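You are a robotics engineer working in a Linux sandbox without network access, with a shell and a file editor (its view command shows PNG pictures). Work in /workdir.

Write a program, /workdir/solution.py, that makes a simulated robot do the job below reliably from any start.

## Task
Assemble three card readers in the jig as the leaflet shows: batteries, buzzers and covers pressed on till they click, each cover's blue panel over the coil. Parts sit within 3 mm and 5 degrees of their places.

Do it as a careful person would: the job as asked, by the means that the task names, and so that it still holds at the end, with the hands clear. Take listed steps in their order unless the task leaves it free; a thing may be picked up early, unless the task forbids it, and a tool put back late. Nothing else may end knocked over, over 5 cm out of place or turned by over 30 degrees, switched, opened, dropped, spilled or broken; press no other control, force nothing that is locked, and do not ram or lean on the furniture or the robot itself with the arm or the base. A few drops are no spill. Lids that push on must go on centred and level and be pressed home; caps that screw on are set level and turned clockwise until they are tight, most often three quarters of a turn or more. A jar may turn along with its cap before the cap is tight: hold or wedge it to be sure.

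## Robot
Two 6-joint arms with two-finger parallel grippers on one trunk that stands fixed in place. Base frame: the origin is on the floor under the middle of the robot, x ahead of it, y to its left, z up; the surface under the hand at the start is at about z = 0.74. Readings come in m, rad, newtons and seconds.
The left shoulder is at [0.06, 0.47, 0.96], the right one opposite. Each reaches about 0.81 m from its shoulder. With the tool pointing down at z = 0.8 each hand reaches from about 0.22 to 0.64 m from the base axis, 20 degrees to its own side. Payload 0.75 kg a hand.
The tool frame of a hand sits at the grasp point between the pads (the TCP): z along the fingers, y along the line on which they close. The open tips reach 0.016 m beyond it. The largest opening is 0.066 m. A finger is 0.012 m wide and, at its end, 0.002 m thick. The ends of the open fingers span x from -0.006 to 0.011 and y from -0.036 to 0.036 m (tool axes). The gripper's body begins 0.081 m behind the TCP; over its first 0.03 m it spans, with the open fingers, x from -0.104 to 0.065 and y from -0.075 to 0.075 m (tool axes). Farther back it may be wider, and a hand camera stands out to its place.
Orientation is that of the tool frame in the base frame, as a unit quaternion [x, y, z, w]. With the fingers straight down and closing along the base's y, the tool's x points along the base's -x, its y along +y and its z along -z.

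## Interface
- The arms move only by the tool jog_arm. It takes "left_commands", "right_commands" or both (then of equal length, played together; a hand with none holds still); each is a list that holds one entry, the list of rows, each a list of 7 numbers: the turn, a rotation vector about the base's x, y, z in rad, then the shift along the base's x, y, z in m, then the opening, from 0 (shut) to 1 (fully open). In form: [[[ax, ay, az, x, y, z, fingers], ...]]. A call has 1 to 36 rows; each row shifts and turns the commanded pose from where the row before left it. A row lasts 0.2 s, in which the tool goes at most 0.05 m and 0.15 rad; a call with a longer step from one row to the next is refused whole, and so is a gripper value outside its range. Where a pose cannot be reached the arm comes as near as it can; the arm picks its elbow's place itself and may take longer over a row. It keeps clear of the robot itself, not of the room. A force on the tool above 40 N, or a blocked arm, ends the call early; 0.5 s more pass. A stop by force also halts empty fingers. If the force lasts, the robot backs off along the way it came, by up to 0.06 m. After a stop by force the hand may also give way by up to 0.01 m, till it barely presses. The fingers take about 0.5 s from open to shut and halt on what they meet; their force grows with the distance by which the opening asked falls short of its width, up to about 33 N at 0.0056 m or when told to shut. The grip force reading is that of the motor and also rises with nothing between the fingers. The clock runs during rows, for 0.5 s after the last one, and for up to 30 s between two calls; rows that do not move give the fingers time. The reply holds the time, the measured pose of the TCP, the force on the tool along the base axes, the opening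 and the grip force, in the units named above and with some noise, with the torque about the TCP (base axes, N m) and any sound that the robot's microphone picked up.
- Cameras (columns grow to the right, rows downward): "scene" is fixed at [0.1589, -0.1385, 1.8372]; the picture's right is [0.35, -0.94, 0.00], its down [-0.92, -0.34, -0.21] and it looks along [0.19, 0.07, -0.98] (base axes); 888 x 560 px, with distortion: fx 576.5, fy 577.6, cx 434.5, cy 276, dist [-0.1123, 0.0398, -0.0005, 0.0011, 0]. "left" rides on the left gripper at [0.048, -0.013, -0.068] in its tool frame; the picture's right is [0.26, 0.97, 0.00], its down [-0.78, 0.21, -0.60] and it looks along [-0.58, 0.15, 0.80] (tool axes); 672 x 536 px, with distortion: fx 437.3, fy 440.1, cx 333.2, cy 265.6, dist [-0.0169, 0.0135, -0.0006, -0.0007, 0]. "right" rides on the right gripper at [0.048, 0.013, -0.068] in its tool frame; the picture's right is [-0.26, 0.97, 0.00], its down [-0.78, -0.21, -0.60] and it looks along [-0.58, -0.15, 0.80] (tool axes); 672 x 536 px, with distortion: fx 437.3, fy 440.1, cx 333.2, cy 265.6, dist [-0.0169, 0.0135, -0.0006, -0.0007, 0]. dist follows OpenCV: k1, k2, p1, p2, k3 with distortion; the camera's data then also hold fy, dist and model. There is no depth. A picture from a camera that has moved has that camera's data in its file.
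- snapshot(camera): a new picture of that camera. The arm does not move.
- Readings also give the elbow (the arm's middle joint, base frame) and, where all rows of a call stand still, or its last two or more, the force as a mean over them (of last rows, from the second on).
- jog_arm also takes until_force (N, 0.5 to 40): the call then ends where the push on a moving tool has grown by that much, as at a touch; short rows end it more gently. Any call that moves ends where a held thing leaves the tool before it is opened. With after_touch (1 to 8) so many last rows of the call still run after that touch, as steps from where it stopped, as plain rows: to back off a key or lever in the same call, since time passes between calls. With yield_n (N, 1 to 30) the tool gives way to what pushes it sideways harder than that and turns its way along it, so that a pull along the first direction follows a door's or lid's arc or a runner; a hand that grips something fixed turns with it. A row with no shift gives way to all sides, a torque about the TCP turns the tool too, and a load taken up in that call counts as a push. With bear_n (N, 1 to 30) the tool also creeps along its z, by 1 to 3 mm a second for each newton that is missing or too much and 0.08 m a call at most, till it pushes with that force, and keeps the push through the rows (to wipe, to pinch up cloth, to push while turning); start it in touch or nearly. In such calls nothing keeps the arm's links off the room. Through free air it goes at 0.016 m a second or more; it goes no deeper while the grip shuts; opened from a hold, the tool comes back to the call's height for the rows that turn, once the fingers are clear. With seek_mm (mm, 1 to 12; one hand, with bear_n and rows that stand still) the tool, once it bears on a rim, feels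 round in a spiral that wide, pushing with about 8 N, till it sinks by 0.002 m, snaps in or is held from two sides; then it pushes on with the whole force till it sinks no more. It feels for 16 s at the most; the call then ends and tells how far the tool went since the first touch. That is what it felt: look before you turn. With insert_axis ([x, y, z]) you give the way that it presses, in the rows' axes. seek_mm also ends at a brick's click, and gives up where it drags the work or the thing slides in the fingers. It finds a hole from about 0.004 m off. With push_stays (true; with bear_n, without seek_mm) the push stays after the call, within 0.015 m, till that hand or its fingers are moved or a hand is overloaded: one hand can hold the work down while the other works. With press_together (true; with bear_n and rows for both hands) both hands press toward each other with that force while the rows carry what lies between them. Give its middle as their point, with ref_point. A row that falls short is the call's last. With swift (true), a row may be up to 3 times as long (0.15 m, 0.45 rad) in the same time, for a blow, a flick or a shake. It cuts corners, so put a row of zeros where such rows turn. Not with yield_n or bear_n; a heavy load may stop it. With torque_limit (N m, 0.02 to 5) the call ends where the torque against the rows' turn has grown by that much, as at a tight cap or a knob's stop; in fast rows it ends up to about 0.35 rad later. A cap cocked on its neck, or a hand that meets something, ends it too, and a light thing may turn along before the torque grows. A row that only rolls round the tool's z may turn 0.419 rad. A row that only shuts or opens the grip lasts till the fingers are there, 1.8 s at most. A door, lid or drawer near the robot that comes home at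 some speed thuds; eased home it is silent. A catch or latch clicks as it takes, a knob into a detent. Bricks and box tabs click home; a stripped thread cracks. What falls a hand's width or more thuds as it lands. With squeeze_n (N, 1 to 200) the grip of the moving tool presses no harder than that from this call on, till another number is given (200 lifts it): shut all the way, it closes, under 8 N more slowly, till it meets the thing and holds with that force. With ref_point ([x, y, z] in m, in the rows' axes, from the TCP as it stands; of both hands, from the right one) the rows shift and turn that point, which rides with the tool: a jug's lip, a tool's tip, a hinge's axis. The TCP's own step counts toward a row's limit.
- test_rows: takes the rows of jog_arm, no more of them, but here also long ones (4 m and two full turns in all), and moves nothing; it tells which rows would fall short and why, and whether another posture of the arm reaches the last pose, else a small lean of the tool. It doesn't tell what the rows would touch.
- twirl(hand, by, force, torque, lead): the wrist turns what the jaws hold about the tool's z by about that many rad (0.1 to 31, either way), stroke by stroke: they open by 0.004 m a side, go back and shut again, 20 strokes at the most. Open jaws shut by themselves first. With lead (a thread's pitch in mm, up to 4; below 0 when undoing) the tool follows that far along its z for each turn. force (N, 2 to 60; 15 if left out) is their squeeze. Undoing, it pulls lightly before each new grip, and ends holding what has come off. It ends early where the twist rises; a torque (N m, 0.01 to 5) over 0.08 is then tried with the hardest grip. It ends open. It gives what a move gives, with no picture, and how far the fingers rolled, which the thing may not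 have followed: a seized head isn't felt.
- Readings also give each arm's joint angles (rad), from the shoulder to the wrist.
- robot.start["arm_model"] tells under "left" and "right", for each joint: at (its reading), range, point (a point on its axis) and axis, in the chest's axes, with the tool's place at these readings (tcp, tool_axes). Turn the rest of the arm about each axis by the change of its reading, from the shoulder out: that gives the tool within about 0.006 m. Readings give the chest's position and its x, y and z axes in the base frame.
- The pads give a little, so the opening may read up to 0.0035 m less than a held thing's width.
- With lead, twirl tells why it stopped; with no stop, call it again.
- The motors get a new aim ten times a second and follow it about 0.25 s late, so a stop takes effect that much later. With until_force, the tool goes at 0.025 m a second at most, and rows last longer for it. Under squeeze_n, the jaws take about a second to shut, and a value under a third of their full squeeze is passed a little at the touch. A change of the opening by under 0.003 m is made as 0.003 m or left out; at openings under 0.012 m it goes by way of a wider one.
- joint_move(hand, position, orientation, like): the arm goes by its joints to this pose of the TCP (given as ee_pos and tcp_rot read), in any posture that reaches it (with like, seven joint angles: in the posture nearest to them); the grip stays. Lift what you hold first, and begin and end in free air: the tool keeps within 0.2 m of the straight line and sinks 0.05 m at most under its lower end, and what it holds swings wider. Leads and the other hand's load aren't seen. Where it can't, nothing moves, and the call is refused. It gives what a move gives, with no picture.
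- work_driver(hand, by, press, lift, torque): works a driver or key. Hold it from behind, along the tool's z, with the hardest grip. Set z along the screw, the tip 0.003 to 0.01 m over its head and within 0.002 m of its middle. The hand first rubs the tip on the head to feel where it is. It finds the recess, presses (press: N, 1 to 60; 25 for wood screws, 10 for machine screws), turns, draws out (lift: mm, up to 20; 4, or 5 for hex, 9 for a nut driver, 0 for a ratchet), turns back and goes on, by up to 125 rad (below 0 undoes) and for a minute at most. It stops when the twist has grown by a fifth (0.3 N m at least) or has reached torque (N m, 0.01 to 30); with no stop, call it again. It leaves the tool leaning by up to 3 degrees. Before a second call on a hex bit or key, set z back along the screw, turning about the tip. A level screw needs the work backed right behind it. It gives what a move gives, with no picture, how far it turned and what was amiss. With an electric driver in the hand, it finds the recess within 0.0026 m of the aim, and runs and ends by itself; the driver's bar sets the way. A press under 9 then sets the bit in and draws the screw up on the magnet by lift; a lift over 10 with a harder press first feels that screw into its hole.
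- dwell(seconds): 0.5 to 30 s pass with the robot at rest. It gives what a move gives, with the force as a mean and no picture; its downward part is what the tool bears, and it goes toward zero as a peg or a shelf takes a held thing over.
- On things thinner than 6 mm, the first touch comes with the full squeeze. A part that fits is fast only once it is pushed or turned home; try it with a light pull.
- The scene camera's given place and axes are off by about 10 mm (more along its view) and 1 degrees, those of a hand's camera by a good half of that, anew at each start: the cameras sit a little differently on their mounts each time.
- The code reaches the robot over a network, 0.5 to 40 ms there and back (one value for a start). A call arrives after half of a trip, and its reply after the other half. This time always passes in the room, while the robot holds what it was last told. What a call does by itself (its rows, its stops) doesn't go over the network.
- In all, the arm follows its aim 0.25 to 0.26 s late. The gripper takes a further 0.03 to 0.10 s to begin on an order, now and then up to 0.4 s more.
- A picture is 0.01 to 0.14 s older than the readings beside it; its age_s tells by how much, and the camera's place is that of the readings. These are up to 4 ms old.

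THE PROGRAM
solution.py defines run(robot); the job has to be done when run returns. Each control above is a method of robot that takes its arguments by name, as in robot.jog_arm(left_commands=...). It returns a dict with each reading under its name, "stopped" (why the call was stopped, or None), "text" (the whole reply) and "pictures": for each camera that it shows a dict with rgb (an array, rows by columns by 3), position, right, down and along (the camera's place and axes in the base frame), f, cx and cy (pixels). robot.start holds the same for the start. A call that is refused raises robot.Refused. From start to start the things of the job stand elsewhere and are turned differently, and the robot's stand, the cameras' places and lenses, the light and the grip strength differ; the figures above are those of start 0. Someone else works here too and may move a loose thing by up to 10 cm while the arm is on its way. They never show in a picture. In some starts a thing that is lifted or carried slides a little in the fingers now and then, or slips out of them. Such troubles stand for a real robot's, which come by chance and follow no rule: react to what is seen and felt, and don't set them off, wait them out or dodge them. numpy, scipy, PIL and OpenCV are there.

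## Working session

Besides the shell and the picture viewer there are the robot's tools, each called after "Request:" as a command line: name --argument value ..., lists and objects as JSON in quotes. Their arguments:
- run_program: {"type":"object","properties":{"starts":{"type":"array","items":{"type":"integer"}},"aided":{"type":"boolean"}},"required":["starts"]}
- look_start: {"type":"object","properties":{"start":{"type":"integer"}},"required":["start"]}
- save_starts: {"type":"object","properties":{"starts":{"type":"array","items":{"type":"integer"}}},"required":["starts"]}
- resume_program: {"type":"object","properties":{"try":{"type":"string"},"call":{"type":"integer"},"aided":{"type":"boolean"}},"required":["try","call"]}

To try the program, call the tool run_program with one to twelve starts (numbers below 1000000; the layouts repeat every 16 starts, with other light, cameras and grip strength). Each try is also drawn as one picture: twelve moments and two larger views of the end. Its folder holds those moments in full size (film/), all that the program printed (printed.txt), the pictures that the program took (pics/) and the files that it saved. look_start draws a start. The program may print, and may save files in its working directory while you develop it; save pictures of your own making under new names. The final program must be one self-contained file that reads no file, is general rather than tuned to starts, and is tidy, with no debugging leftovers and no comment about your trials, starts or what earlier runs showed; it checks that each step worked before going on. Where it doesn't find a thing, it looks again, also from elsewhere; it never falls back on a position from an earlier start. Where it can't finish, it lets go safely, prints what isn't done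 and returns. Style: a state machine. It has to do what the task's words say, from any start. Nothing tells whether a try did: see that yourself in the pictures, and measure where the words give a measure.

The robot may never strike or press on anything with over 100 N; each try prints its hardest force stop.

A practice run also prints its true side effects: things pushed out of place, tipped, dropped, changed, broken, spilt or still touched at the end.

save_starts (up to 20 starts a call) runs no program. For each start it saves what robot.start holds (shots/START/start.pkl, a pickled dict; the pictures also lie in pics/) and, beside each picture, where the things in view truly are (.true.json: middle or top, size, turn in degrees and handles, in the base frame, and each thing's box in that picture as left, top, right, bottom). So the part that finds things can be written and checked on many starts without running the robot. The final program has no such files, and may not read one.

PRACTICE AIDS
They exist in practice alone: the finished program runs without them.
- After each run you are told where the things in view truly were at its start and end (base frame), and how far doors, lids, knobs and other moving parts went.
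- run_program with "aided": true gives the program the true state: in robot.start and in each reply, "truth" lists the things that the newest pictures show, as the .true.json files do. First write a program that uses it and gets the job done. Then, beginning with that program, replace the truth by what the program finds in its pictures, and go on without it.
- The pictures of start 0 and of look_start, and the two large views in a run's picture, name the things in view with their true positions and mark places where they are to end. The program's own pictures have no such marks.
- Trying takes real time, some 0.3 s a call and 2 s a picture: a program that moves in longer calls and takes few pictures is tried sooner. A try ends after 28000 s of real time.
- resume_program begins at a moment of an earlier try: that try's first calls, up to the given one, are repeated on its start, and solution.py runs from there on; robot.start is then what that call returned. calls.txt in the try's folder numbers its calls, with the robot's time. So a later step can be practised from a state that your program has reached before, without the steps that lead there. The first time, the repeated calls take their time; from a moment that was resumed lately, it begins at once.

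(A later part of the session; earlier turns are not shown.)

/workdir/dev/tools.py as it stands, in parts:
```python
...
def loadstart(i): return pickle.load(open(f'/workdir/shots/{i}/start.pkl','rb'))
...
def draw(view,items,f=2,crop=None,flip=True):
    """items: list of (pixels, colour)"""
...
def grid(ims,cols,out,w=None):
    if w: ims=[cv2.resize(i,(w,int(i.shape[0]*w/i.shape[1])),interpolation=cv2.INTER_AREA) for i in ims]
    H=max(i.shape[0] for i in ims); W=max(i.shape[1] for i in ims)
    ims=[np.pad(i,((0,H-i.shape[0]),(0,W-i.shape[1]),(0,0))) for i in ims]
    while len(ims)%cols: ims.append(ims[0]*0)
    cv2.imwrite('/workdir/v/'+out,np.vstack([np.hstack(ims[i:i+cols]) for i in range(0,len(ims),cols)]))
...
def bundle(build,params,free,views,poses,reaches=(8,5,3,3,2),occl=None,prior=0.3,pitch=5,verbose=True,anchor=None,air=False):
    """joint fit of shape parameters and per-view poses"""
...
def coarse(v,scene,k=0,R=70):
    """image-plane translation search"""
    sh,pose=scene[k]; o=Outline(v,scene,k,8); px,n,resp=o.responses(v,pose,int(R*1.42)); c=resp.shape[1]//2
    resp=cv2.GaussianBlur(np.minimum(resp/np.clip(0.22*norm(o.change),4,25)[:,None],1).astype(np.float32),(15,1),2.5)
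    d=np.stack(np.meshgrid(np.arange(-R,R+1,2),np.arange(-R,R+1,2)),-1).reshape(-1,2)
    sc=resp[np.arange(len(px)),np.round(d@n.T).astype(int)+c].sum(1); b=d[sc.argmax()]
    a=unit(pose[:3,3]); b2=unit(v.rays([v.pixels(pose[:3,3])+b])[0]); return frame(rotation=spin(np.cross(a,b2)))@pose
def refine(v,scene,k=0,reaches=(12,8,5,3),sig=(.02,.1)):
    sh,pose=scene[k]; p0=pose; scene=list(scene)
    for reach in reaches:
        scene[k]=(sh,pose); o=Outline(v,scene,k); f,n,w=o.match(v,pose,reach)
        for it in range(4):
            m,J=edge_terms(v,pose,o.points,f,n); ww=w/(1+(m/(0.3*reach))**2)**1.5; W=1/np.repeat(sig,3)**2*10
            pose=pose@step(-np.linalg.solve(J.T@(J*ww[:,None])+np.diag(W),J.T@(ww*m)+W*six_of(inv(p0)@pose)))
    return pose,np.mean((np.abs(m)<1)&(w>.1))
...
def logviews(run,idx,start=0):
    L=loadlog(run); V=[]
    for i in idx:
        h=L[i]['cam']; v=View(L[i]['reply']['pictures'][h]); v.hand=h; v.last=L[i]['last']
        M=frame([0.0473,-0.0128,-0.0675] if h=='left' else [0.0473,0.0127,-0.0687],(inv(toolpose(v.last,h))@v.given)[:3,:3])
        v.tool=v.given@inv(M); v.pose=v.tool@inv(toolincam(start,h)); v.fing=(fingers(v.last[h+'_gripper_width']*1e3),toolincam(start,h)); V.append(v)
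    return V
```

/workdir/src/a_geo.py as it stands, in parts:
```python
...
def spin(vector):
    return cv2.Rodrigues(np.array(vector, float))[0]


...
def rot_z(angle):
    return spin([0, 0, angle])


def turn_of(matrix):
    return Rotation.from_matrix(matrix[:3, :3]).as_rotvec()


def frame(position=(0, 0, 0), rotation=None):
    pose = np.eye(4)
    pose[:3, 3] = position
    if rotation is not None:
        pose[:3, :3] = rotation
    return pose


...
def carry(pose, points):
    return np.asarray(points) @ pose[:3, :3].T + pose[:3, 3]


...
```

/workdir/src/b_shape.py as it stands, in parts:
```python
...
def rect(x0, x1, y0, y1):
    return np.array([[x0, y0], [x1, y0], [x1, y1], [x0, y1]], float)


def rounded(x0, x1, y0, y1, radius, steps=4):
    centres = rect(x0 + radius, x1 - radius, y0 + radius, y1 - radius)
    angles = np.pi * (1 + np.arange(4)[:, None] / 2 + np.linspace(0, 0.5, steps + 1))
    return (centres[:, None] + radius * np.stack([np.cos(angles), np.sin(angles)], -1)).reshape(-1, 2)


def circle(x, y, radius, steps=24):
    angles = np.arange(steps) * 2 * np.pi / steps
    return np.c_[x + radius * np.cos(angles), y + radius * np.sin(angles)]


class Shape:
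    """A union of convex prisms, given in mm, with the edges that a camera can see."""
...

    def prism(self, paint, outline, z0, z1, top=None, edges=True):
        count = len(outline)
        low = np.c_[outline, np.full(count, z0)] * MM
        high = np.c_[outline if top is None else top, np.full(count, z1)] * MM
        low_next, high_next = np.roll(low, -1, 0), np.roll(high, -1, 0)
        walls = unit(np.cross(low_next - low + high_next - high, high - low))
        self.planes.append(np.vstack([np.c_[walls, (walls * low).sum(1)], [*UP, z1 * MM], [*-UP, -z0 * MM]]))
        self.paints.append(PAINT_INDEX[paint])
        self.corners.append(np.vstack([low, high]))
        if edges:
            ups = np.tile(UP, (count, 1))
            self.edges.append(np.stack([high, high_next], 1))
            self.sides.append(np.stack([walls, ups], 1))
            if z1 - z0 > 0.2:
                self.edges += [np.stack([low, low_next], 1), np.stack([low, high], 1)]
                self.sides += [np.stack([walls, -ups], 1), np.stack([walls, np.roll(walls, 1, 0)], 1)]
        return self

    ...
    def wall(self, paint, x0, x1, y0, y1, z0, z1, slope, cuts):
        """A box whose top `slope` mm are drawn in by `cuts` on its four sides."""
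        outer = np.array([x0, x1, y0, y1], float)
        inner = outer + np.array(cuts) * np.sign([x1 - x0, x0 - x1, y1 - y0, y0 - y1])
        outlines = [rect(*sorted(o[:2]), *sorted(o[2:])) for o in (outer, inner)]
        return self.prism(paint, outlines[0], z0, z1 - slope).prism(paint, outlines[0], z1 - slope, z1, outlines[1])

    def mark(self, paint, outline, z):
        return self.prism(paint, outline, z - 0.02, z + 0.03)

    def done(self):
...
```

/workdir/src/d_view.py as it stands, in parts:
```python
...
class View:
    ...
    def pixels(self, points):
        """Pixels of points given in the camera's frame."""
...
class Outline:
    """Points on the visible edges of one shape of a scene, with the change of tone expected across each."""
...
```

View /workdir/v/a.png

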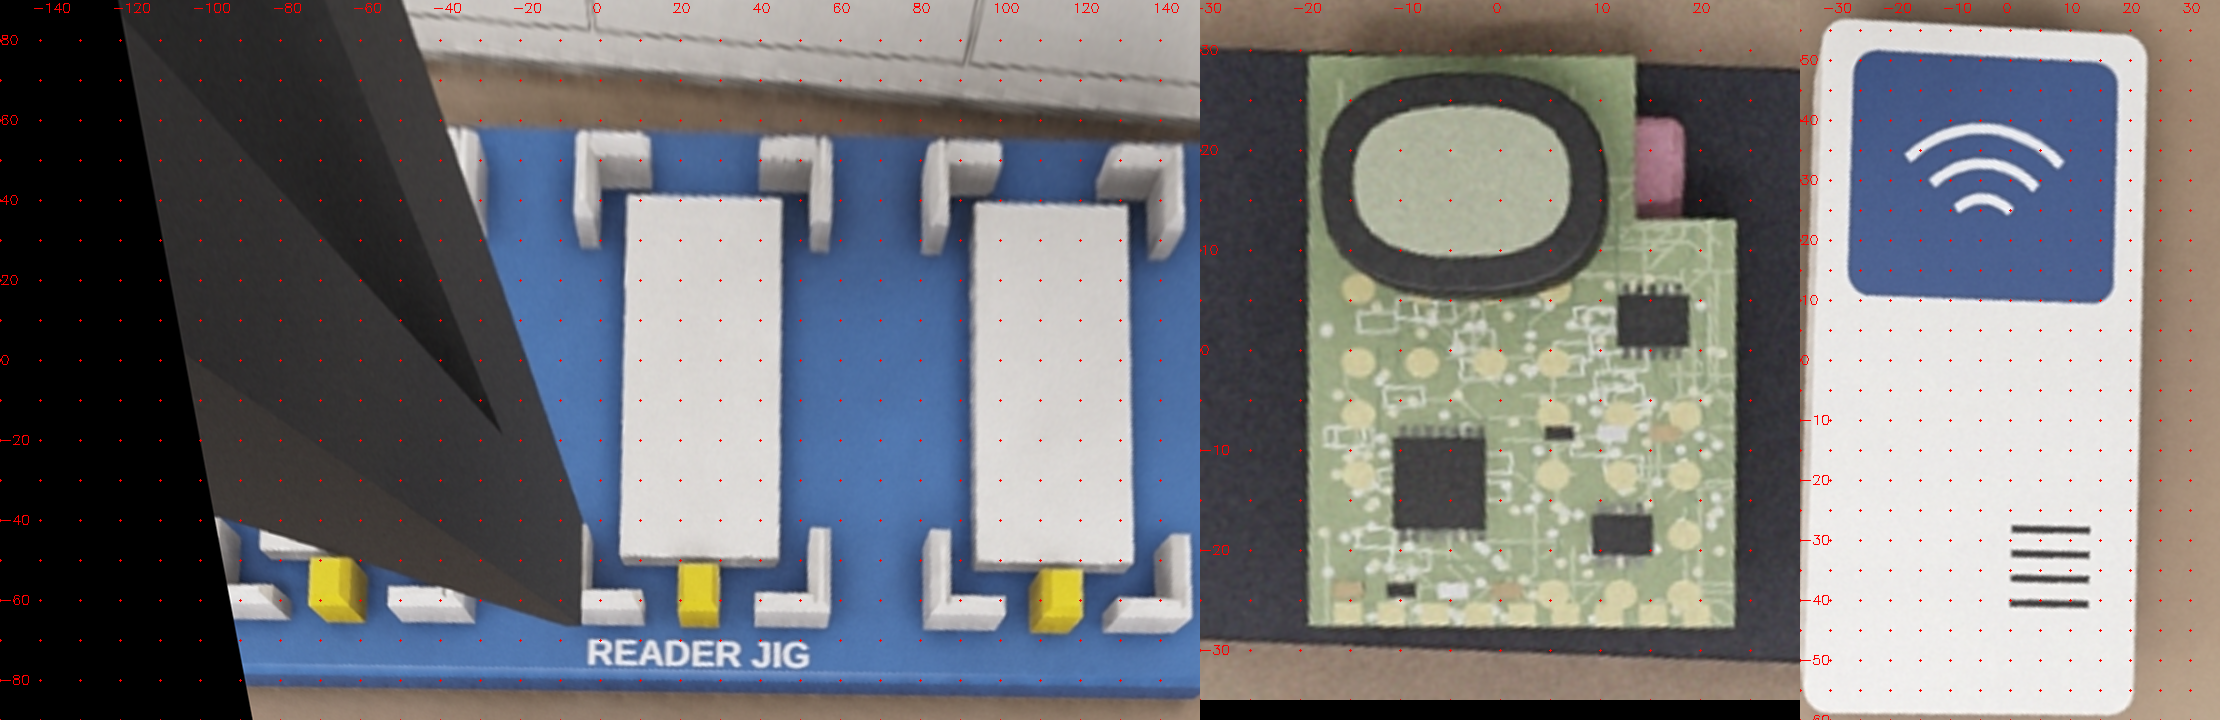

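```bash
cd /workdir; cat > dev/j2.py <<'EOF'
exec(open('/workdir/dev/tools.py').read())
J0=dict(pitch=89,px=20,py=46,ph=16,h=12,X=138,Y0=-73,Y1=68,ch=1.5,ix=27.6,iy=56.6,t=4,ex=14,ey=38,wh=22,sl=3,ci=2,co=.5,kx=5,ky0=-61,ky1=-50,kh=23,kc=1,ks=2)
def jig(p):
    g=type('o',(),p); s=Shape()
    s.wall('blue',-g.X,g.X,g.Y0,g.Y1,0,g.h,g.ch,(g.ch,)*4)
    for x in (-g.pitch,0,g.pitch):
        s.box('white',x-g.px,x+g.px,-g.py,g.py,g.h,g.ph)
        s.wall('yellow',x-g.kx,x+g.kx,g.ky0,g.ky1,g.h,g.kh,g.ks,(g.kc,)*4)
        for a in (-1,1):
            for b in (-1,1):
                s.wall('white',x+a*g.ix,x+a*(g.ix+g.t),b*g.ey,b*(g.iy+g.t),g.h,g.wh,g.sl,(g.ci,g.co,g.co,g.co))
                s.wall('white',x+a*g.ex,x+a*(g.ix+g.t),b*g.iy,b*(g.iy+g.t),g.h,g.wh,g.sl,(g.co,g.co,g.ci,g.co))
    return s.done()
def oval(x,y,a,b,e=2.6,n=24):
    t=np.arange(n)*2*np.pi/n; c,s=np.cos(t),np.sin(t); return np.c_[x+a*np.sign(c)*np.abs(c)**(2/e),y+b*np.sign(s)*np.abs(s)**(2/e)]
B0=dict(t=1.6,nx=11,ny=12,cx=-5,cy=15,a=13,b=10,ch=9.6,ia=10,ib=7,e=2.6,x1=-7.5,y1=-14,w1=4.5,l1=4.5,h1=2.8,x2=13,y2=2,w2=3.5,l2=2.5,h2=2.8,x3=10,y3=-19,w3=3,l3=2,h3=2.8)
def board(p):
    g=type('o',(),p); s=Shape()
    s.box('green',-21,21,-28,g.ny,0,g.t).box('green',-21,g.nx,g.ny,28,0,g.t)
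    s.prism('black',oval(g.cx,g.cy,g.a,g.b,g.e),g.t,g.ch).mark('pale',oval(g.cx,g.cy,g.ia,g.ib,g.e),g.ch)
    for k in '123': s.box('black',p['x'+k]-p['w'+k],p['x'+k]+p['w'+k],p['y'+k]-p['l'+k],p['y'+k]+p['l'+k],g.t,p['h'+k])
    return s.done()
C0=dict(h=21,r=4,pw=22,p0=10,p1=51,pr=4,s0=6,s1=19,sy=-26,sd=4,sw=.6,a0=14,ad=6,ay=19,aw=.75,aa=45)
def cover(p):
    g=type('o',(),p); s=Shape()
    s.prism('white',rounded(-27,27,-56,56,g.r),0,g.h).mark('navy',rounded(-g.pw,g.pw,g.p0,g.p1,g.pr),g.h)
    for k in range(4): s.mark('black',rect(g.s0,g.s1,g.sy-k*g.sd-g.sw,g.sy-k*g.sd+g.sw),g.h)
    return s.done()
T0=dict(h=15,c=.8,a=9,b=16)
def battery(p):
    g=type('o',(),p); return Shape().wall('sky',-g.a,g.a,-g.b,g.b,0,g.h,g.c,(g.c,)*4).done()
Z0=dict(h=14,r=8,d=1.6)
def buzzer(p):
    g=type('o',(),p); return Shape().prism('black',circle(0,0,g.r,32),0,g.h).mark('gold',circle(0,0,g.d,12),g.h).done()
if __name__=='__main__':
  out={}; ims=[]
  for nm,build,P0,idx,W,free,show in [('jig',jig,J0,range(18,26),frame([0.4995,-0.0445,0.74],rot_z(-91*DEG)),[k for k in J0 if k!='ix'],(1,4)),
     ('board',board,B0,range(11,18),frame([0.363,0.2,0.751],rot_z(-88*DEG)),list(B0),(3,)),
     ('cover',cover,C0,range(26,31),frame([0.472,-0.375,0.74],rot_z(-76*DEG)),list(C0)[:11],(2,)),
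     ('bat',battery,T0,range(31,34),frame([0.342,-0.309,0.74],rot_z(-17*DEG)),['h','c','a'],(2,)),
     ('buz',buzzer,Z0,range(34,37),frame([0.385,-0.43,0.74]),['h','d'],(0,))]:
    V=logviews('003',idx); sh=build(P0); poses=[]
    for v in V:
        pose=inv(v.pose)@W; pose=coarse(v,[(sh,pose),v.fing],R=40); pose,sc=refine(v,[(sh,pose),v.fing],reaches=(10,8,5),sig=(.01,.02) if nm in('jig','board','cover') else (.01,.001)); poses.append(pose)
    print(nm); P,poses=bundle(build,P0,free,V,poses,(8,6,5,4,3,3,2),occl=[[v.fing] for v in V],prior=0.3,pitch=4,anchor=([inv(v.pose)@W for v in V],[.005]*3+[(1 if nm in('jig','board','cover') else .2)*DEG]*3))
    for i,v,pose in zip(idx,V,poses):
        T=W@inv(pose)@v.fing[1]
        if nm in('jig','cover'): print(i,(T[:3,3]-v.tool[:3,3])*1e3,turn_of(T@inv(v.tool))/DEG)
    out[nm]=(P,poses); sh=build(P)
    for k in show:
        v=V[k]; o=Outline(v,[(sh,poses[k]),v.fing],0,4); px=v.pixels(carry(poses[k],o.points)); f=1.3 if nm=='jig' else 2 if nm=='cover' else 3; ims.append(draw(v,[(px,(0,0,255))],f,np.r_[px.min(0)-10,px.max(0)+10]))
  pickle.dump(out,open('dev/parts.pkl','wb')); grid(ims,3,'a.png',w=None); im=cv2.imread('v/a.png'); cv2.imwrite('v/a.png',cv2.resize(im,None,fx=.8,fy=.8,interpolation=cv2.INTER_AREA))
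EOF
time python3 dev/j2.py
```

```text
jig
2495:0.77 3114:0.33 2951:0.37 3158:0.58 4923:0.62 5977:0.63 2803:0.18 2871:0.75
pitch=90.16(0.04), px=20.05(0.01), py=46.02(0.03), ph=12.27(0.10), h=7.95(0.10), X=138.35(0.07), Y0=-76.04(0.04), Y1=72.68(0.06), ch=0.00(0.01), iy=56.61(0.03), t=5.12(0.02), ex=14.08(0.03), ey=40.19(0.04), wh=16.72(0.10), sl=0.97(0.03), ci=1.55(0.04), co=-0.07(0.02), kx=5.07(0.02), ky0=-62.03(0.05), ky1=-49.94(0.05), kh=16.27(0.11), kc=0.04(0.03), ks=0.54(0.16)
18 [-10.881   3.358  -3.872] [-0.768 -3.044 -0.454]
19 [-7.58   2.682 -3.824] [-1.051  1.562  0.018]
20 [-6.898  9.836  2.804] [ 0.046 -0.502  0.758]
21 [-10.618   2.273  -4.674] [-1.076 -2.664  0.258]
22 [-12.092   2.05   -5.123] [-1.426 -2.69   0.049]
23 [-14.077   1.918  -5.674] [-1.469 -2.224  0.655]
24 [-3.785  4.545 -1.062] [-3.248  2.877 -1.035]
25 [-11.63    1.393  -6.356] [-1.807 -3.067 -1.059]
board
471:0.77 399:0.94 274:0.94 464:0.79 502:0.75 404:0.69 377:0.74
t=2.42(0.07), nx=11.09(0.06), ny=12.03(0.08), cx=-4.74(0.04), cy=14.34(0.05), a=13.37(0.05), b=10.27(0.04), ch=8.23(0.09), ia=10.17(0.06), ib=7.10(0.04), e=2.57(0.04), x1=-7.82(0.05), y1=-13.93(0.05), w1=4.36(0.05), l1=4.44(0.04), h1=4.28(0.12), x2=12.98(0.06), y2=2.00(0.07), w2=3.46(0.05), l2=2.50(0.05), h2=3.62(0.15), x3=10.05(0.06), y3=-18.89(0.05), w3=2.87(0.05), l3=1.97(0.05), h3=3.89(0.15)
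cover
698:0.99 427:0.99 575:1.00 576:0.99 540:1.00
h=20.71(0.07), r=3.93(0.10), pw=21.88(0.04), p0=11.37(0.05), p1=51.20(0.05), pr=3.87(0.17), s0=6.09(0.10), s1=19.10(0.11), sy=-25.91(0.04), sd=4.01(0.02), sw=0.61(0.02)
26 [ 0.853  2.498 -0.528] [-2.032 -1.937  2.591]
27 [ 0.268 -1.016 -4.724] [-3.055 -1.513  1.643]
28 [ 1.256  1.222 -0.459] [-2.587 -1.522  2.338]
29 [-3.158 -1.33  -3.986] [-3.405 -0.346  2.186]
30 [ 0.968  3.335 -0.128] [-1.872 -2.038  2.208]
bat
212:0.70 183:0.57 201:0.53
h=13.21(0.17), c=-0.05(0.05), a=9.16(0.05)
buz
77:0.91 63:0.63 75:0.16
h=13.38(0.23), d=1.67(0.12)
real	0m12.486s
user	0m20.154s
sys	0m1.172s
```

View /workdir/v/a.png

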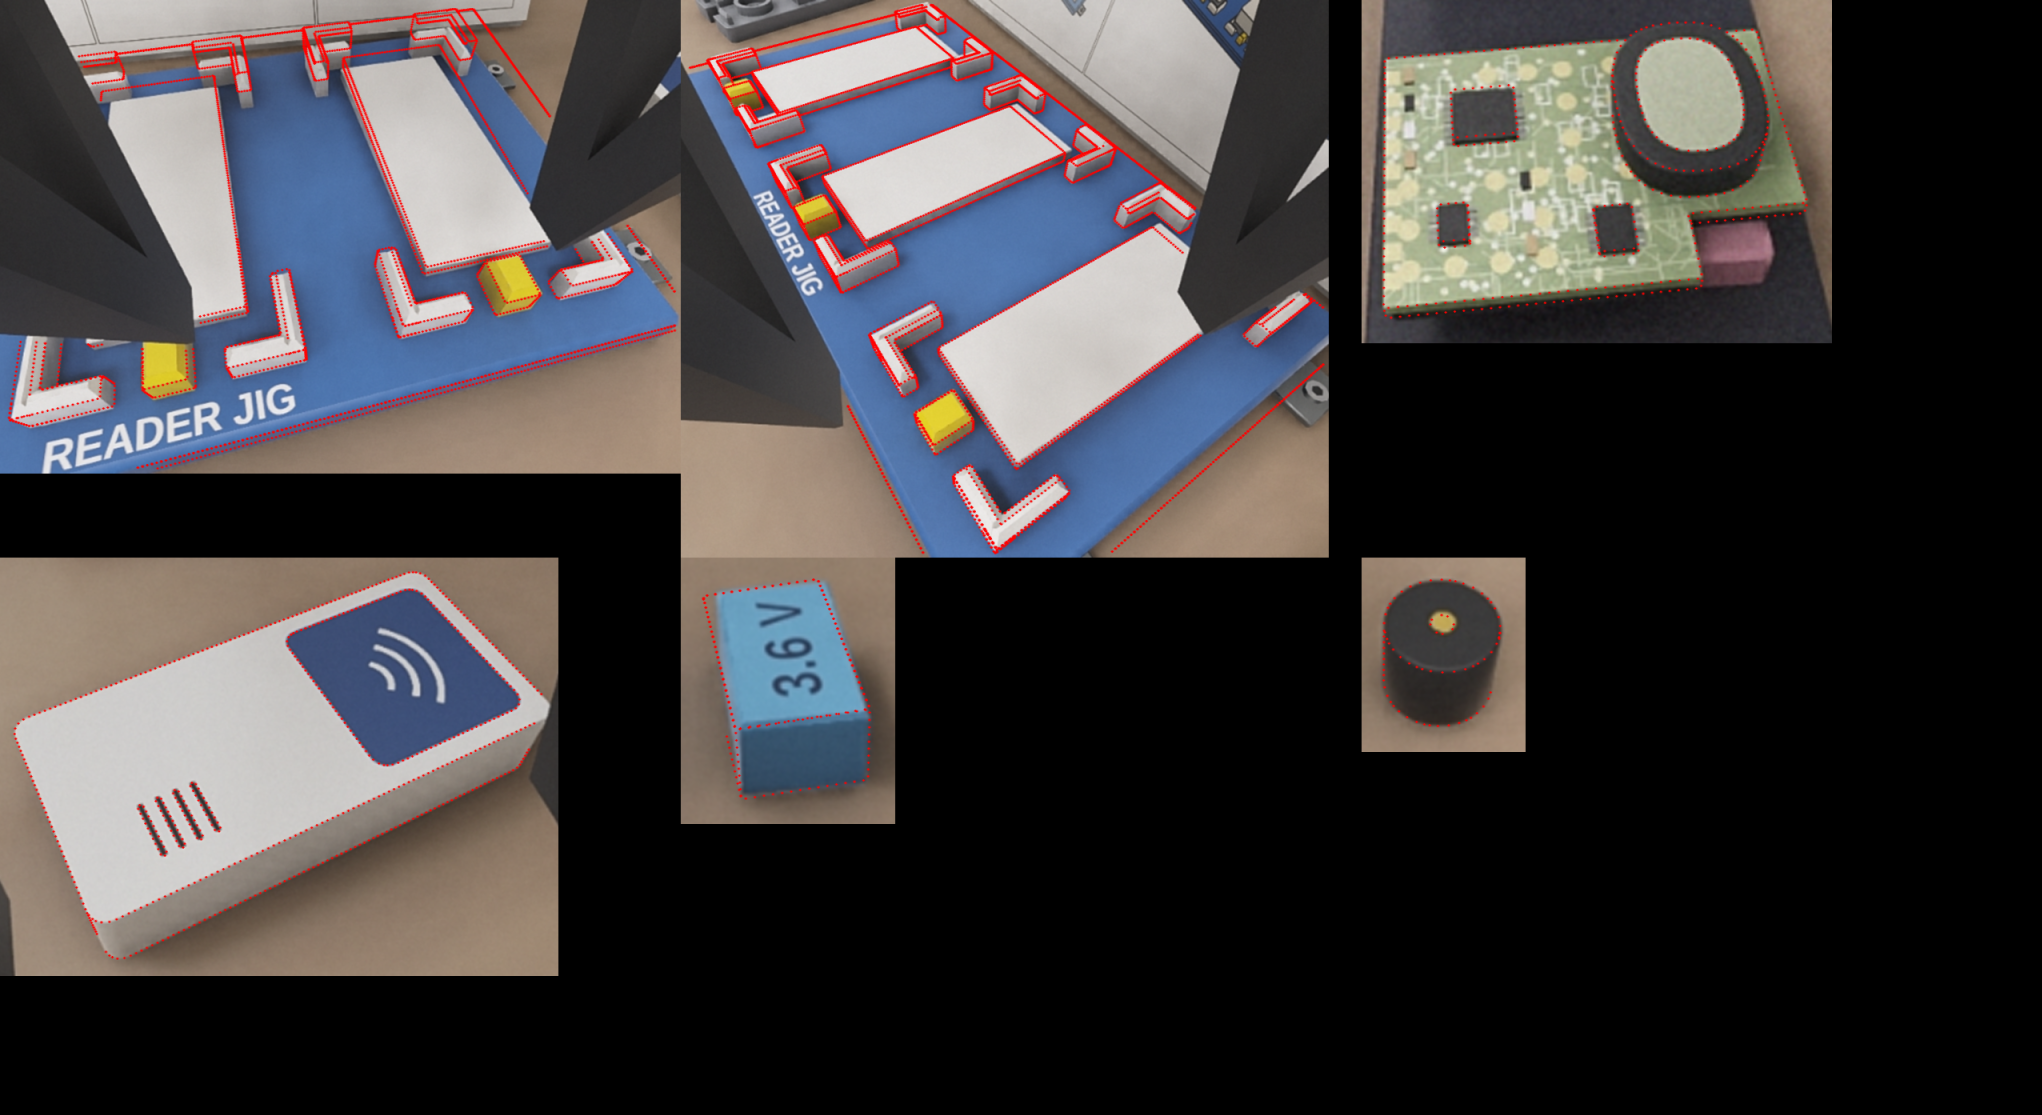

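```bash
cd /workdir; python3 - <<'EOF'
s=open('dev/j2.py').read()
s=s.replace("J0=dict(pitch=89,px=20,py=46,ph=16,h=12,X=138,Y0=-73,Y1=68,ch=1.5,ix=27.6,iy=56.6,t=4,ex=14,ey=38,wh=22,sl=3,ci=2,co=.5,kx=5,ky0=-61,ky1=-50,kh=23,kc=1,ks=2)",
"J0=dict(pitch=90,px=20,py=46,ph=16,h=12,X=135,Y0=-76,Y1=70,ch=1.5,ix=27.6,iy=56.6,t=5,ex=14,ey=40,wh=22,sl=2,ci=1.8,co=1.5,kx=5,ky0=-62,ky1=-50,kh=22,kc=1.5,ks=1.5)")
s=s.replace("V=logviews('003',idx); sh","V=logviews('003',idx)\n    for v in V:\n        if v.hand=='right': v.pose=frame(v.tool[:3,3]+[.0005,.002,-.001],spin(np.array([-2.2,-1.9,2.0])*DEG)@v.tool[:3,:3])@inv(v.fing[1])\n    sh")
s=s.replace("frame([0.4995,-0.0445,0.74],rot_z(-91*DEG))","frame([0.5095,-0.0445,0.74],rot_z(-89.5*DEG))")
s=s.replace("T0=dict(h=15,c=.8","T0=dict(h=14.5,c=.8")
s=s.replace("(1,4)),","(1,6)),").replace("grid(ims,3,'a.png',w=None)","grid(ims[:2]+ims[4:5],3,'a.png',w=None)")
open('dev/j2.py','w').write(s)
EOF
python3 dev/j2.py | grep -v "^2[6-9]"
```

```text
jigTraceback (most recent call last):
  File "/workdir/dev/j2.py", line 48, in <module>
    print(nm); P,poses=bundle(build,P0,free,V,poses,(8,6,5,4,3,3,2),occl=[[v.fing] for v in V],prior=0.3,pitch=4,anchor=([inv(v.pose)@W for v in V],[.005]*3+[(1 if nm in('jig','board','cover') else .2)*DEG]*3))
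                       ~~~~~~^^^^^^^^^^^^^^^^^^^^^^^^^^^^^^^^^^^^^^^^^^^^^^^^^^^^^^^^^^^^^^^^^^^^^^^^^^^^^^^^^^^^^^^^^^^^^^^^^^^^^^^^^^^^^^^^^^^^^^^^^^^^^^^^^^^^^^^^^^^^^^^^^^^^^^^^^^^^^^^^^^^^^^^^^^^^^^^^^^^^^
  File "<string>", line 47, in bundle
  File "/workdir/src/b_shape.py", line 111, in along
    start, span = self.edges[edge, 0], self.edges[edge, 1] - self.edges[edge, 0]
                  ~~~~~~~~~~^^^^^^^^^
IndexError: index 700 is out of bounds for axis 0 with size 700
```

View /workdir/v/a.png

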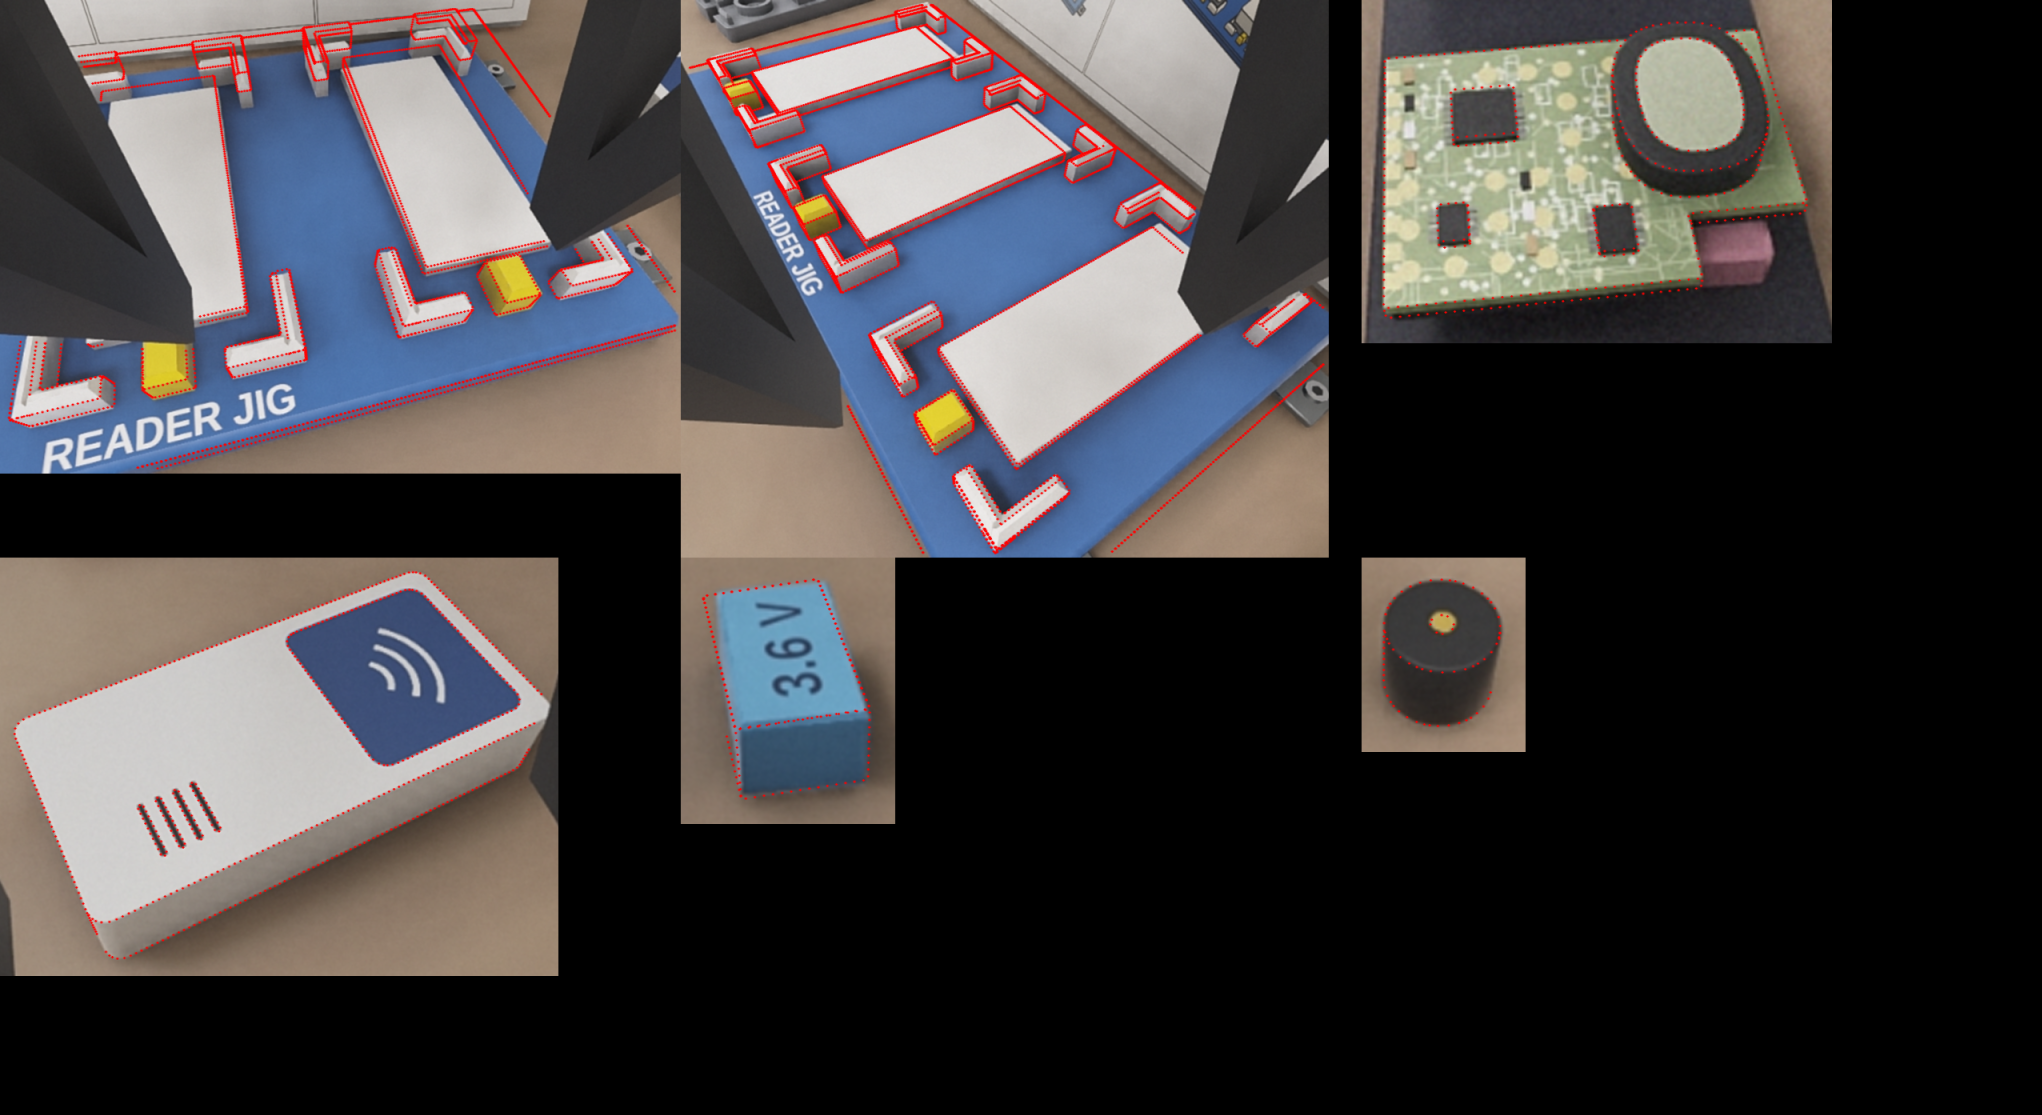

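```bash
cd /workdir; python3 - <<'EOF'
s=open('src/b_shape.py').read()
s=s.replace("top=None, edges=True):","top=None, edges=True, flat=False):").replace("if z1 - z0 > 0.2:","if not flat:").replace("z - 0.02, z + 0.03)","z - 0.02, z + 0.03, flat=True)")
open('src/b_shape.py','w').write(s)
s=open('dev/j2.py').read()
s=s.replace("[k for k in J0 if k!='ix']","[k for k in J0 if k not in('ix','ch')]")
open('dev/j2.py','w').write(s)
EOF
python3 dev/j2.py | grep -v "^2[6-9]"
```

```text
jig
3070:0.81 3825:0.83 3041:0.80 3564:0.83 5215:0.77 6531:0.65 2977:0.82 3503:0.75
pitch=90.02(0.03), px=20.01(0.01), py=45.92(0.03), ph=14.22(0.04), h=9.58(0.04), X=134.81(0.05), Y0=-75.11(0.03), Y1=74.50(0.05), iy=56.52(0.02), t=4.99(0.01), ex=14.04(0.02), ey=40.00(0.03), wh=20.45(0.05), sl=2.76(0.02), ci=1.72(0.02), co=1.71(0.02), kx=4.94(0.01), ky0=-61.86(0.03), ky1=-49.86(0.03), kh=20.56(0.06), kc=1.45(0.03), ks=2.50(0.05)
18 [ 0.138  0.651 -2.415] [-0.802 -3.08   1.017]
19 [-0.236  1.26  -2.532] [-1.113 -2.998  1.481]
20 [-2.538  6.515  0.594] [ 0.345 -2.442  2.538]
21 [ 0.569  0.969 -2.924] [-1.101 -2.929  1.631]
22 [ 0.649  1.028 -3.531] [-1.33  -2.732  1.579]
23 [-0.679  0.972 -4.164] [-1.398 -2.298  2.095]
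24 [-1.123  2.983 -0.707] [-0.384 -3.135  1.493]
25 [ 0.051 -0.185 -5.009] [-1.717 -3.215  0.486]
board
471:0.77 399:0.94 274:0.94 464:0.79 502:0.75 404:0.69 377:0.74
t=2.42(0.07), nx=11.09(0.06), ny=12.03(0.08), cx=-4.74(0.04), cy=14.34(0.05), a=13.37(0.05), b=10.27(0.04), ch=8.23(0.09), ia=10.17(0.06), ib=7.10(0.04), e=2.57(0.04), x1=-7.82(0.05), y1=-13.93(0.05), w1=4.36(0.05), l1=4.44(0.04), h1=4.28(0.12), x2=12.98(0.06), y2=2.00(0.07), w2=3.46(0.05), l2=2.50(0.05), h2=3.62(0.15), x3=10.05(0.06), y3=-18.89(0.05), w3=2.87(0.05), l3=1.97(0.05), h3=3.89(0.15)
cover
698:0.99 426:0.99 576:1.00 576:0.99 542:1.00
h=20.69(0.07), r=3.94(0.10), pw=21.90(0.04), p0=11.35(0.05), p1=51.19(0.05), pr=3.85(0.16), s0=6.08(0.10), s1=19.09(0.10), sy=-25.92(0.04), sd=4.01(0.02), sw=0.61(0.02)
30 [ 0.739  3.326 -0.233] [-1.905 -2.145  2.269]
bat
212:1.00 221:0.76 217:0.83
h=12.39(0.11), c=-0.01(0.03), a=9.35(0.03)
buz
79:0.91 64:0.91 73:0.26
h=12.71(0.23), d=1.66(0.11)
```

```bash
cd /workdir; cat > dev/j3.py <<'EOF'
exec(open('/workdir/dev/tools.py').read())
V=logviews('003',[31,33,34,36]); ims=[]
D=pickle.load(open('dev/parts.pkl','rb'))
for v,p in zip(V,[D['bat'][1][0],D['bat'][1][2],D['buz'][1][0],D['buz'][1][2]]):
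    c=v.pixels(carry(p,[0,0,.007])); ims.append(draw(v,[],3,np.r_[c-65,c+65]))
V=logviews('003',[19]); ims.append(draw(V[0],[],2,[40,110,300,305]))
grid(ims,5,'a.png')
EOF
python3 dev/j3.py
```

```text
(no output)
```

View /workdir/v/a.png

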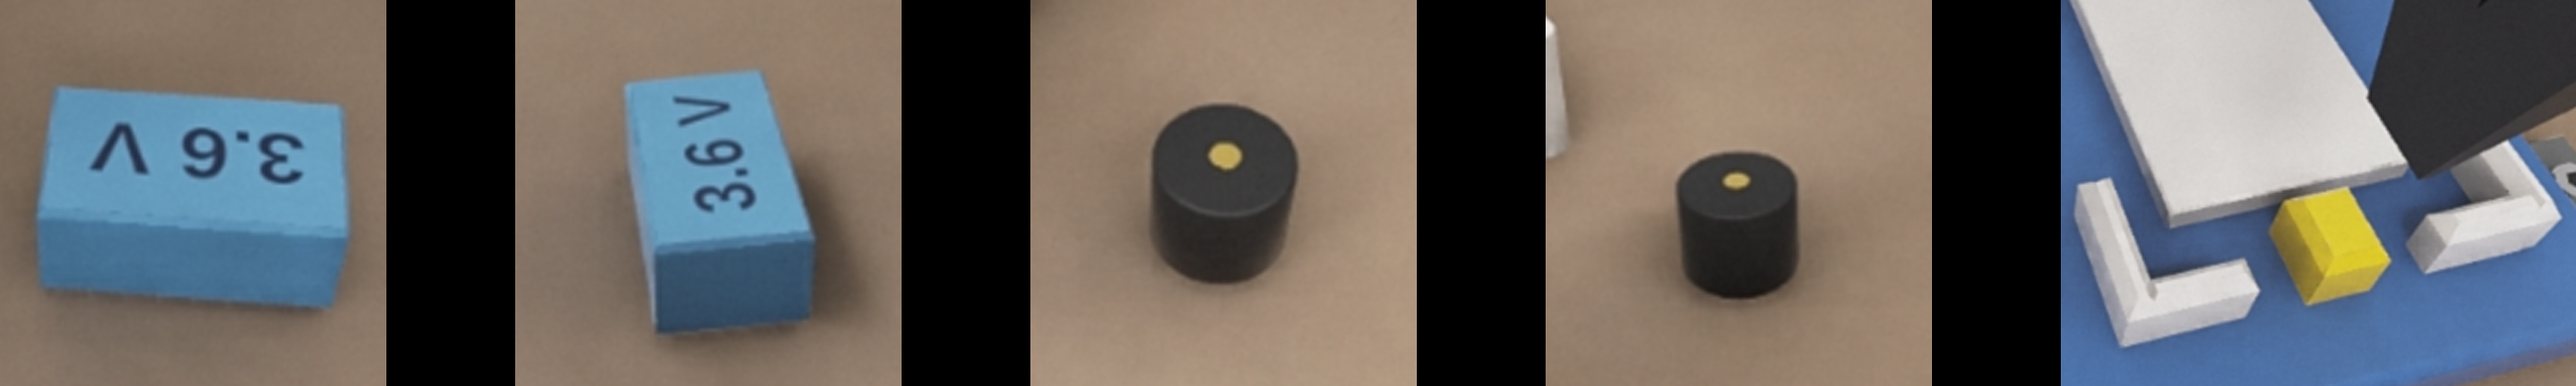

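```bash
cd /workdir; cat > src/c_parts.py <<'EOF'

# Part frames: x to the right, y toward the coil end, z up from the underside; mm.

NEST_PITCH = 90
PAD_TOP = 14.7


def jig_shape():
    shape = Shape().wall('blue', -135, 135, -75, 75, 0, 10, 1, (1, 1, 1, 1))
    for x in (-NEST_PITCH, 0, NEST_PITCH):
        shape.box('white', x - 20, x + 20, -46, 46, 10, PAD_TOP)
        shape.wall('yellow', x - 5, x + 5, -61.9, -49.9, 10, 21, 2.5, (1.5,) * 4)
        for a in (-1, 1):
            for b in (-1, 1):
                shape.wall('white', x + a * 27.6, x + a * 32.6, b * 40, b * 61.6, 10, 20.9, 2.8, (1.7,) * 4)
                shape.wall('white', x + a * 14, x + a * 32.6, b * 56.6, b * 61.6, 10, 20.9, 2.8, (1.7,) * 4)
    return shape.done()


def chassis_shape():
    shape, rim = Shape(), rounded(-27, 27, -56, 56, 4)
    shape.prism('grey', np.vstack([[[-27, -49], [27, -49]], rim[10:]]), 0.3, 8.9)
    shape.prism('grey', np.vstack([rim[:5], [[-6.1, -56], [-6.1, -49], [-27, -49]]]), 0.3, 8.9)
    shape.prism('grey', np.vstack([rim[5:10], [[27, -49], [6.1, -49], [6.1, -56]]]), 0.3, 8.9)
    shape.box('grey', -15.85, 15.85, -1.85, 45.9, 8.9, 11.9)
    tall, low = (8.9, 18, 1.7, (0.95,) * 4), (8.9, 13.9, 1.5, (0.72,) * 4)
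    shape.wall('grey', -24.4, 24.4, 50.65, 53.4, *tall).wall('grey', -24.4, -21.65, 38, 53.4, *tall)
    shape.wall('grey', 11.65, 24.4, 34.65, 53.4, *tall)
    for k in (-1, 1):
        shape.wall('grey', k * 21.65, k * 24.4, -9.4, 2.85, *tall).wall('grey', k * 10.1, k * 24.4, -9.4, -6.65, *tall)
        shape.wall('grey', -12.5 + k * 9.6, -12.5 + k * 11.7, -48.8, -11.4, *low)
        shape.wall('grey', -24.2, -0.8, -30.1 + k * 16.6, -30.1 + k * 18.7, *low)
        shape.wall('grey', k * 12.15, k * 24.4, -53.4, -50.4, 8.9, 14.4, 1.5, (0.9,) * 4)
        shape.mark('gold', rect(-15.5, -9.5, -32.1 + k * 11, -28.1 + k * 11), 8.9)
    shape.prism('grey', circle(12.5, -32.05, 10.85), 8.9, 14.1).mark('shade', circle(12.5, -32.05, 8.4), 14.1)
    return shape.done()


def board_shape():
    def oval(a, b):
        ring = circle(0, 0, 1)
        return np.sign(ring) * np.abs(ring) ** 0.78 * [a, b] + [-4.75, 14.35]

    shape = Shape().box('green', -21, 21, -28, 12, 0, 2.4).box('green', -21, 11.05, 12, 28, 0, 2.4)
    shape.prism('black', oval(13.35, 10.25), 2.4, 8.3).mark('pale', oval(10.15, 7.1), 8.3)
    shape.box('black', -12.2, -3.45, -18.4, -9.5, 2.4, 4.2).box('black', 9.5, 16.45, -0.5, 4.5, 2.4, 3.7)
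    return shape.box('black', 7.2, 12.9, -20.9, -16.9, 2.4, 3.8).done()


def battery_shape():
    body = rect(-9, 9, -16, 16)
    shape = Shape().prism('sky', rect(-7.8, 7.8, -14.8, 14.8), 0, 2, body).prism('sky', body, 2, 14)
    return shape.prism('sky', body, 14, 15, rect(-8.3, 8.3, -15.3, 15.3)).done()


def buzzer_shape():
    shape = Shape().prism('black', circle(0, 0, 7, 32), 0, 1.5, circle(0, 0, 8, 32))
    return shape.prism('black', circle(0, 0, 8, 32), 1.5, 14).mark('gold', circle(0, 0, 1.7, 12), 14).done()


def cover_shape():
    shape = Shape().prism('white', rounded(-27, 27, -56, 56, 4), 0.2, 21)
    shape.mark('navy', rounded(-21.9, 21.9, 11.35, 51.2, 3.9), 21)
    for y in (-26, -30, -34, -38):
        shape.mark('black', rect(6.05, 19.05, y - 0.6, y + 0.6), 21)
    return shape.done()


def finger_section(opening, back):
    """The outline of one finger, `back` mm behind its tip, in the tool's frame."""
    return rect(-1.53 - 0.36 * back, 8.5 + 0.2 * back, opening / 2 + 0.1 * back, opening / 2 + 1.67 + 0.43 * back)


def fingers_shape(opening):
    shape = Shape()
    for side in (1, -1):
        tip, middle, root = ((finger_section(opening / MM, back) * [1, side])[::side] for back in (0, 46, 66))
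        shape.prism('finger', middle, -30, 16, tip).prism('finger', root, -50, -30, middle, edges=False)
    return shape.done()


SHAPES = {'jig': jig_shape(), 'chassis': chassis_shape(), 'board': board_shape(), 'battery': battery_shape(),
          'buzzer': buzzer_shape(), 'cover': cover_shape()}

EOF
cat > dev/col.py <<'EOF'
exec(open('/workdir/dev/tools.py').read())
# colour statistics, relative to the table, from the truth boxes of the hand pictures
def table_colour(rgb):
    p=cv2.blur(rgb,(5,5))[::4,::4].reshape(-1,3).astype(float)+4; l=np.log(p); a=l[:,0]-l[:,1]; b=l[:,2]-l[:,1]
    ok=(a-b>0.2)&(a>0.04)&(b<-0.04)&(a-b<0.8)&(p[:,1]>55); return np.median(p[ok],0),ok.mean()
for i in range(16):
    s=loadstart(i); out=[]
    for c in ('scene','left','right'):
        rgb=s['pictures'][c]['rgb']; t,f=table_colour(rgb); l=np.log(t); 
        p=np.log(cv2.blur(rgb,(5,5))[::4,::4].reshape(-1,3)+4.)-l; a=p[:,0]-p[:,1]; b=p[:,2]-p[:,1]
        w=(p[:,1]>0.25)&(np.abs(a+.17)<.12)&(np.abs(b-.18)<.15); bl=(a<-.5)&(b>.5); dk=p[:,1]<-.7
        out.append('G%3d a%.2f b%.2f | w %.2f %.2f %.2f|bl %.2f %.2f %.2f|k %.2f'%(t[1],l[0]-l[1],l[2]-l[1],np.median(a[w]),np.median(b[w]),np.median(p[w,1]),np.median(a[bl]),np.median(b[bl]),np.median(p[bl,1]),np.median(p[dk,1])))
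    print(i,'   '.join(out[1:]),'  ',out[0][:20])
EOF
python3 dev/col.py 2>/dev/null
```

```text
0 G136 a0.14 b-0.15 | w -0.13 0.15 0.32|bl -0.52 0.53 -0.20|k -0.96   G161 a0.14 b-0.15 | w -0.14 0.14 0.34|bl -0.51 0.51 -0.18|k -0.95    G161 a0.15 b-0.15 | 
1 G111 a0.13 b-0.17 | w -0.13 0.14 0.39|bl -0.54 0.55 -0.21|k -1.02   G132 a0.15 b-0.16 | w -0.13 0.13 0.42|bl -0.53 0.53 -0.19|k -1.05    G108 a0.14 b-0.18 | 
2 G116 a0.14 b-0.19 | w -0.13 0.19 0.49|bl -0.52 0.59 -0.16|k -0.86   G109 a0.10 b-0.18 | w -0.13 0.16 0.49|bl -0.53 0.59 -0.21|k -1.00    G102 a0.15 b-0.18 | 
3 G124 a0.15 b-0.19 | w -0.12 0.15 0.39|bl -0.53 0.55 -0.22|k -0.93   G138 a0.15 b-0.19 | w -0.12 0.15 0.42|bl -0.52 0.54 -0.19|k -1.00    G127 a0.19 b-0.21 | 
4 G116 a0.16 b-0.15 | w -0.14 0.15 0.44|bl -0.54 0.53 -0.16|k -0.92   G136 a0.16 b-0.17 | w -0.12 0.13 0.42|bl -0.53 0.55 -0.22|k -0.98    G115 a0.11 b-0.12 | 
5 G105 a0.19 b-0.24 | w -0.14 0.18 0.46|bl -0.53 0.58 -0.18|k -0.94   G113 a0.15 b-0.22 | w -0.13 0.16 0.43|bl -0.53 0.58 -0.22|k -1.06    G124 a0.16 b-0.19 | 
6 G123 a0.14 b-0.18 | w -0.13 0.15 0.44|bl -0.52 0.54 -0.18|k -0.92   G165 a0.12 b-0.17 | w -0.12 0.15 0.37|bl -0.51 0.52 -0.14|k -0.92    G145 a0.15 b-0.17 | 
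7 G117 a0.14 b-0.17 | w -0.13 0.15 0.45|bl -0.54 0.57 -0.19|k -0.96   G124 a0.20 b-0.23 | w -0.12 0.16 0.47|bl -0.52 0.58 -0.23|k -0.97    G109 a0.12 b-0.15 | 
8 G130 a0.11 b-0.15 | w -0.12 0.15 0.38|bl -0.53 0.54 -0.13|k -0.92   G120 a0.14 b-0.14 | w -0.12 0.13 0.43|bl -0.54 0.55 -0.21|k -1.00    G127 a0.13 b-0.14 | 
9 G117 a0.16 b-0.19 | w -0.14 0.15 0.43|bl -0.53 0.54 -0.20|k -0.96   G134 a0.16 b-0.17 | w -0.13 0.15 0.46|bl -0.52 0.54 -0.21|k -0.95    G140 a0.14 b-0.21 | 
10 G139 a0.15 b-0.24 | w -0.13 0.18 0.35|bl -0.52 0.55 -0.18|k -0.87   G131 a0.17 b-0.24 | w -0.12 0.16 0.36|bl -0.51 0.53 -0.22|k -1.03    G146 a0.12 b-0.21 | 
11 G145 a0.14 b-0.14 | w -0.14 0.16 0.42|bl nan nan nan|k -0.92   G138 a0.15 b-0.17 | w -0.11 0.14 0.39|bl -0.51 0.53 -0.24|k -0.98    G139 a0.17 b-0.16 | 
12 G138 a0.08 b-0.12 | w -0.12 0.15 0.40|bl -0.54 0.51 -0.09|k -0.90   G158 a0.10 b-0.11 | w -0.10 0.13 0.40|bl -0.52 0.51 -0.22|k -0.94    G141 a0.11 b-0.15 | 
13 G137 a0.13 b-0.15 | w -0.12 0.13 0.41|bl -0.51 0.51 -0.19|k -0.91   G164 a0.10 b-0.15 | w -0.11 0.13 0.33|bl -0.51 0.51 -0.24|k -0.99    G152 a0.12 b-0.14 | 
14 G114 a0.12 b-0.19 | w -0.13 0.16 0.47|bl -0.54 0.58 -0.19|k -0.95   G101 a0.20 b-0.20 | w -0.13 0.15 0.42|bl -0.56 0.56 -0.17|k -1.00    G126 a0.16 b-0.19 | 
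15 G149 a0.11 b-0.17 | w -0.13 0.16 0.34|bl -0.50 0.52 -0.15|k -0.93   G143 a0.11 b-0.18 | w -0.12 0.16 0.37|bl -0.50 0.53 -0.22|k -0.96    G146 a0.18 b-0.22 | 
```

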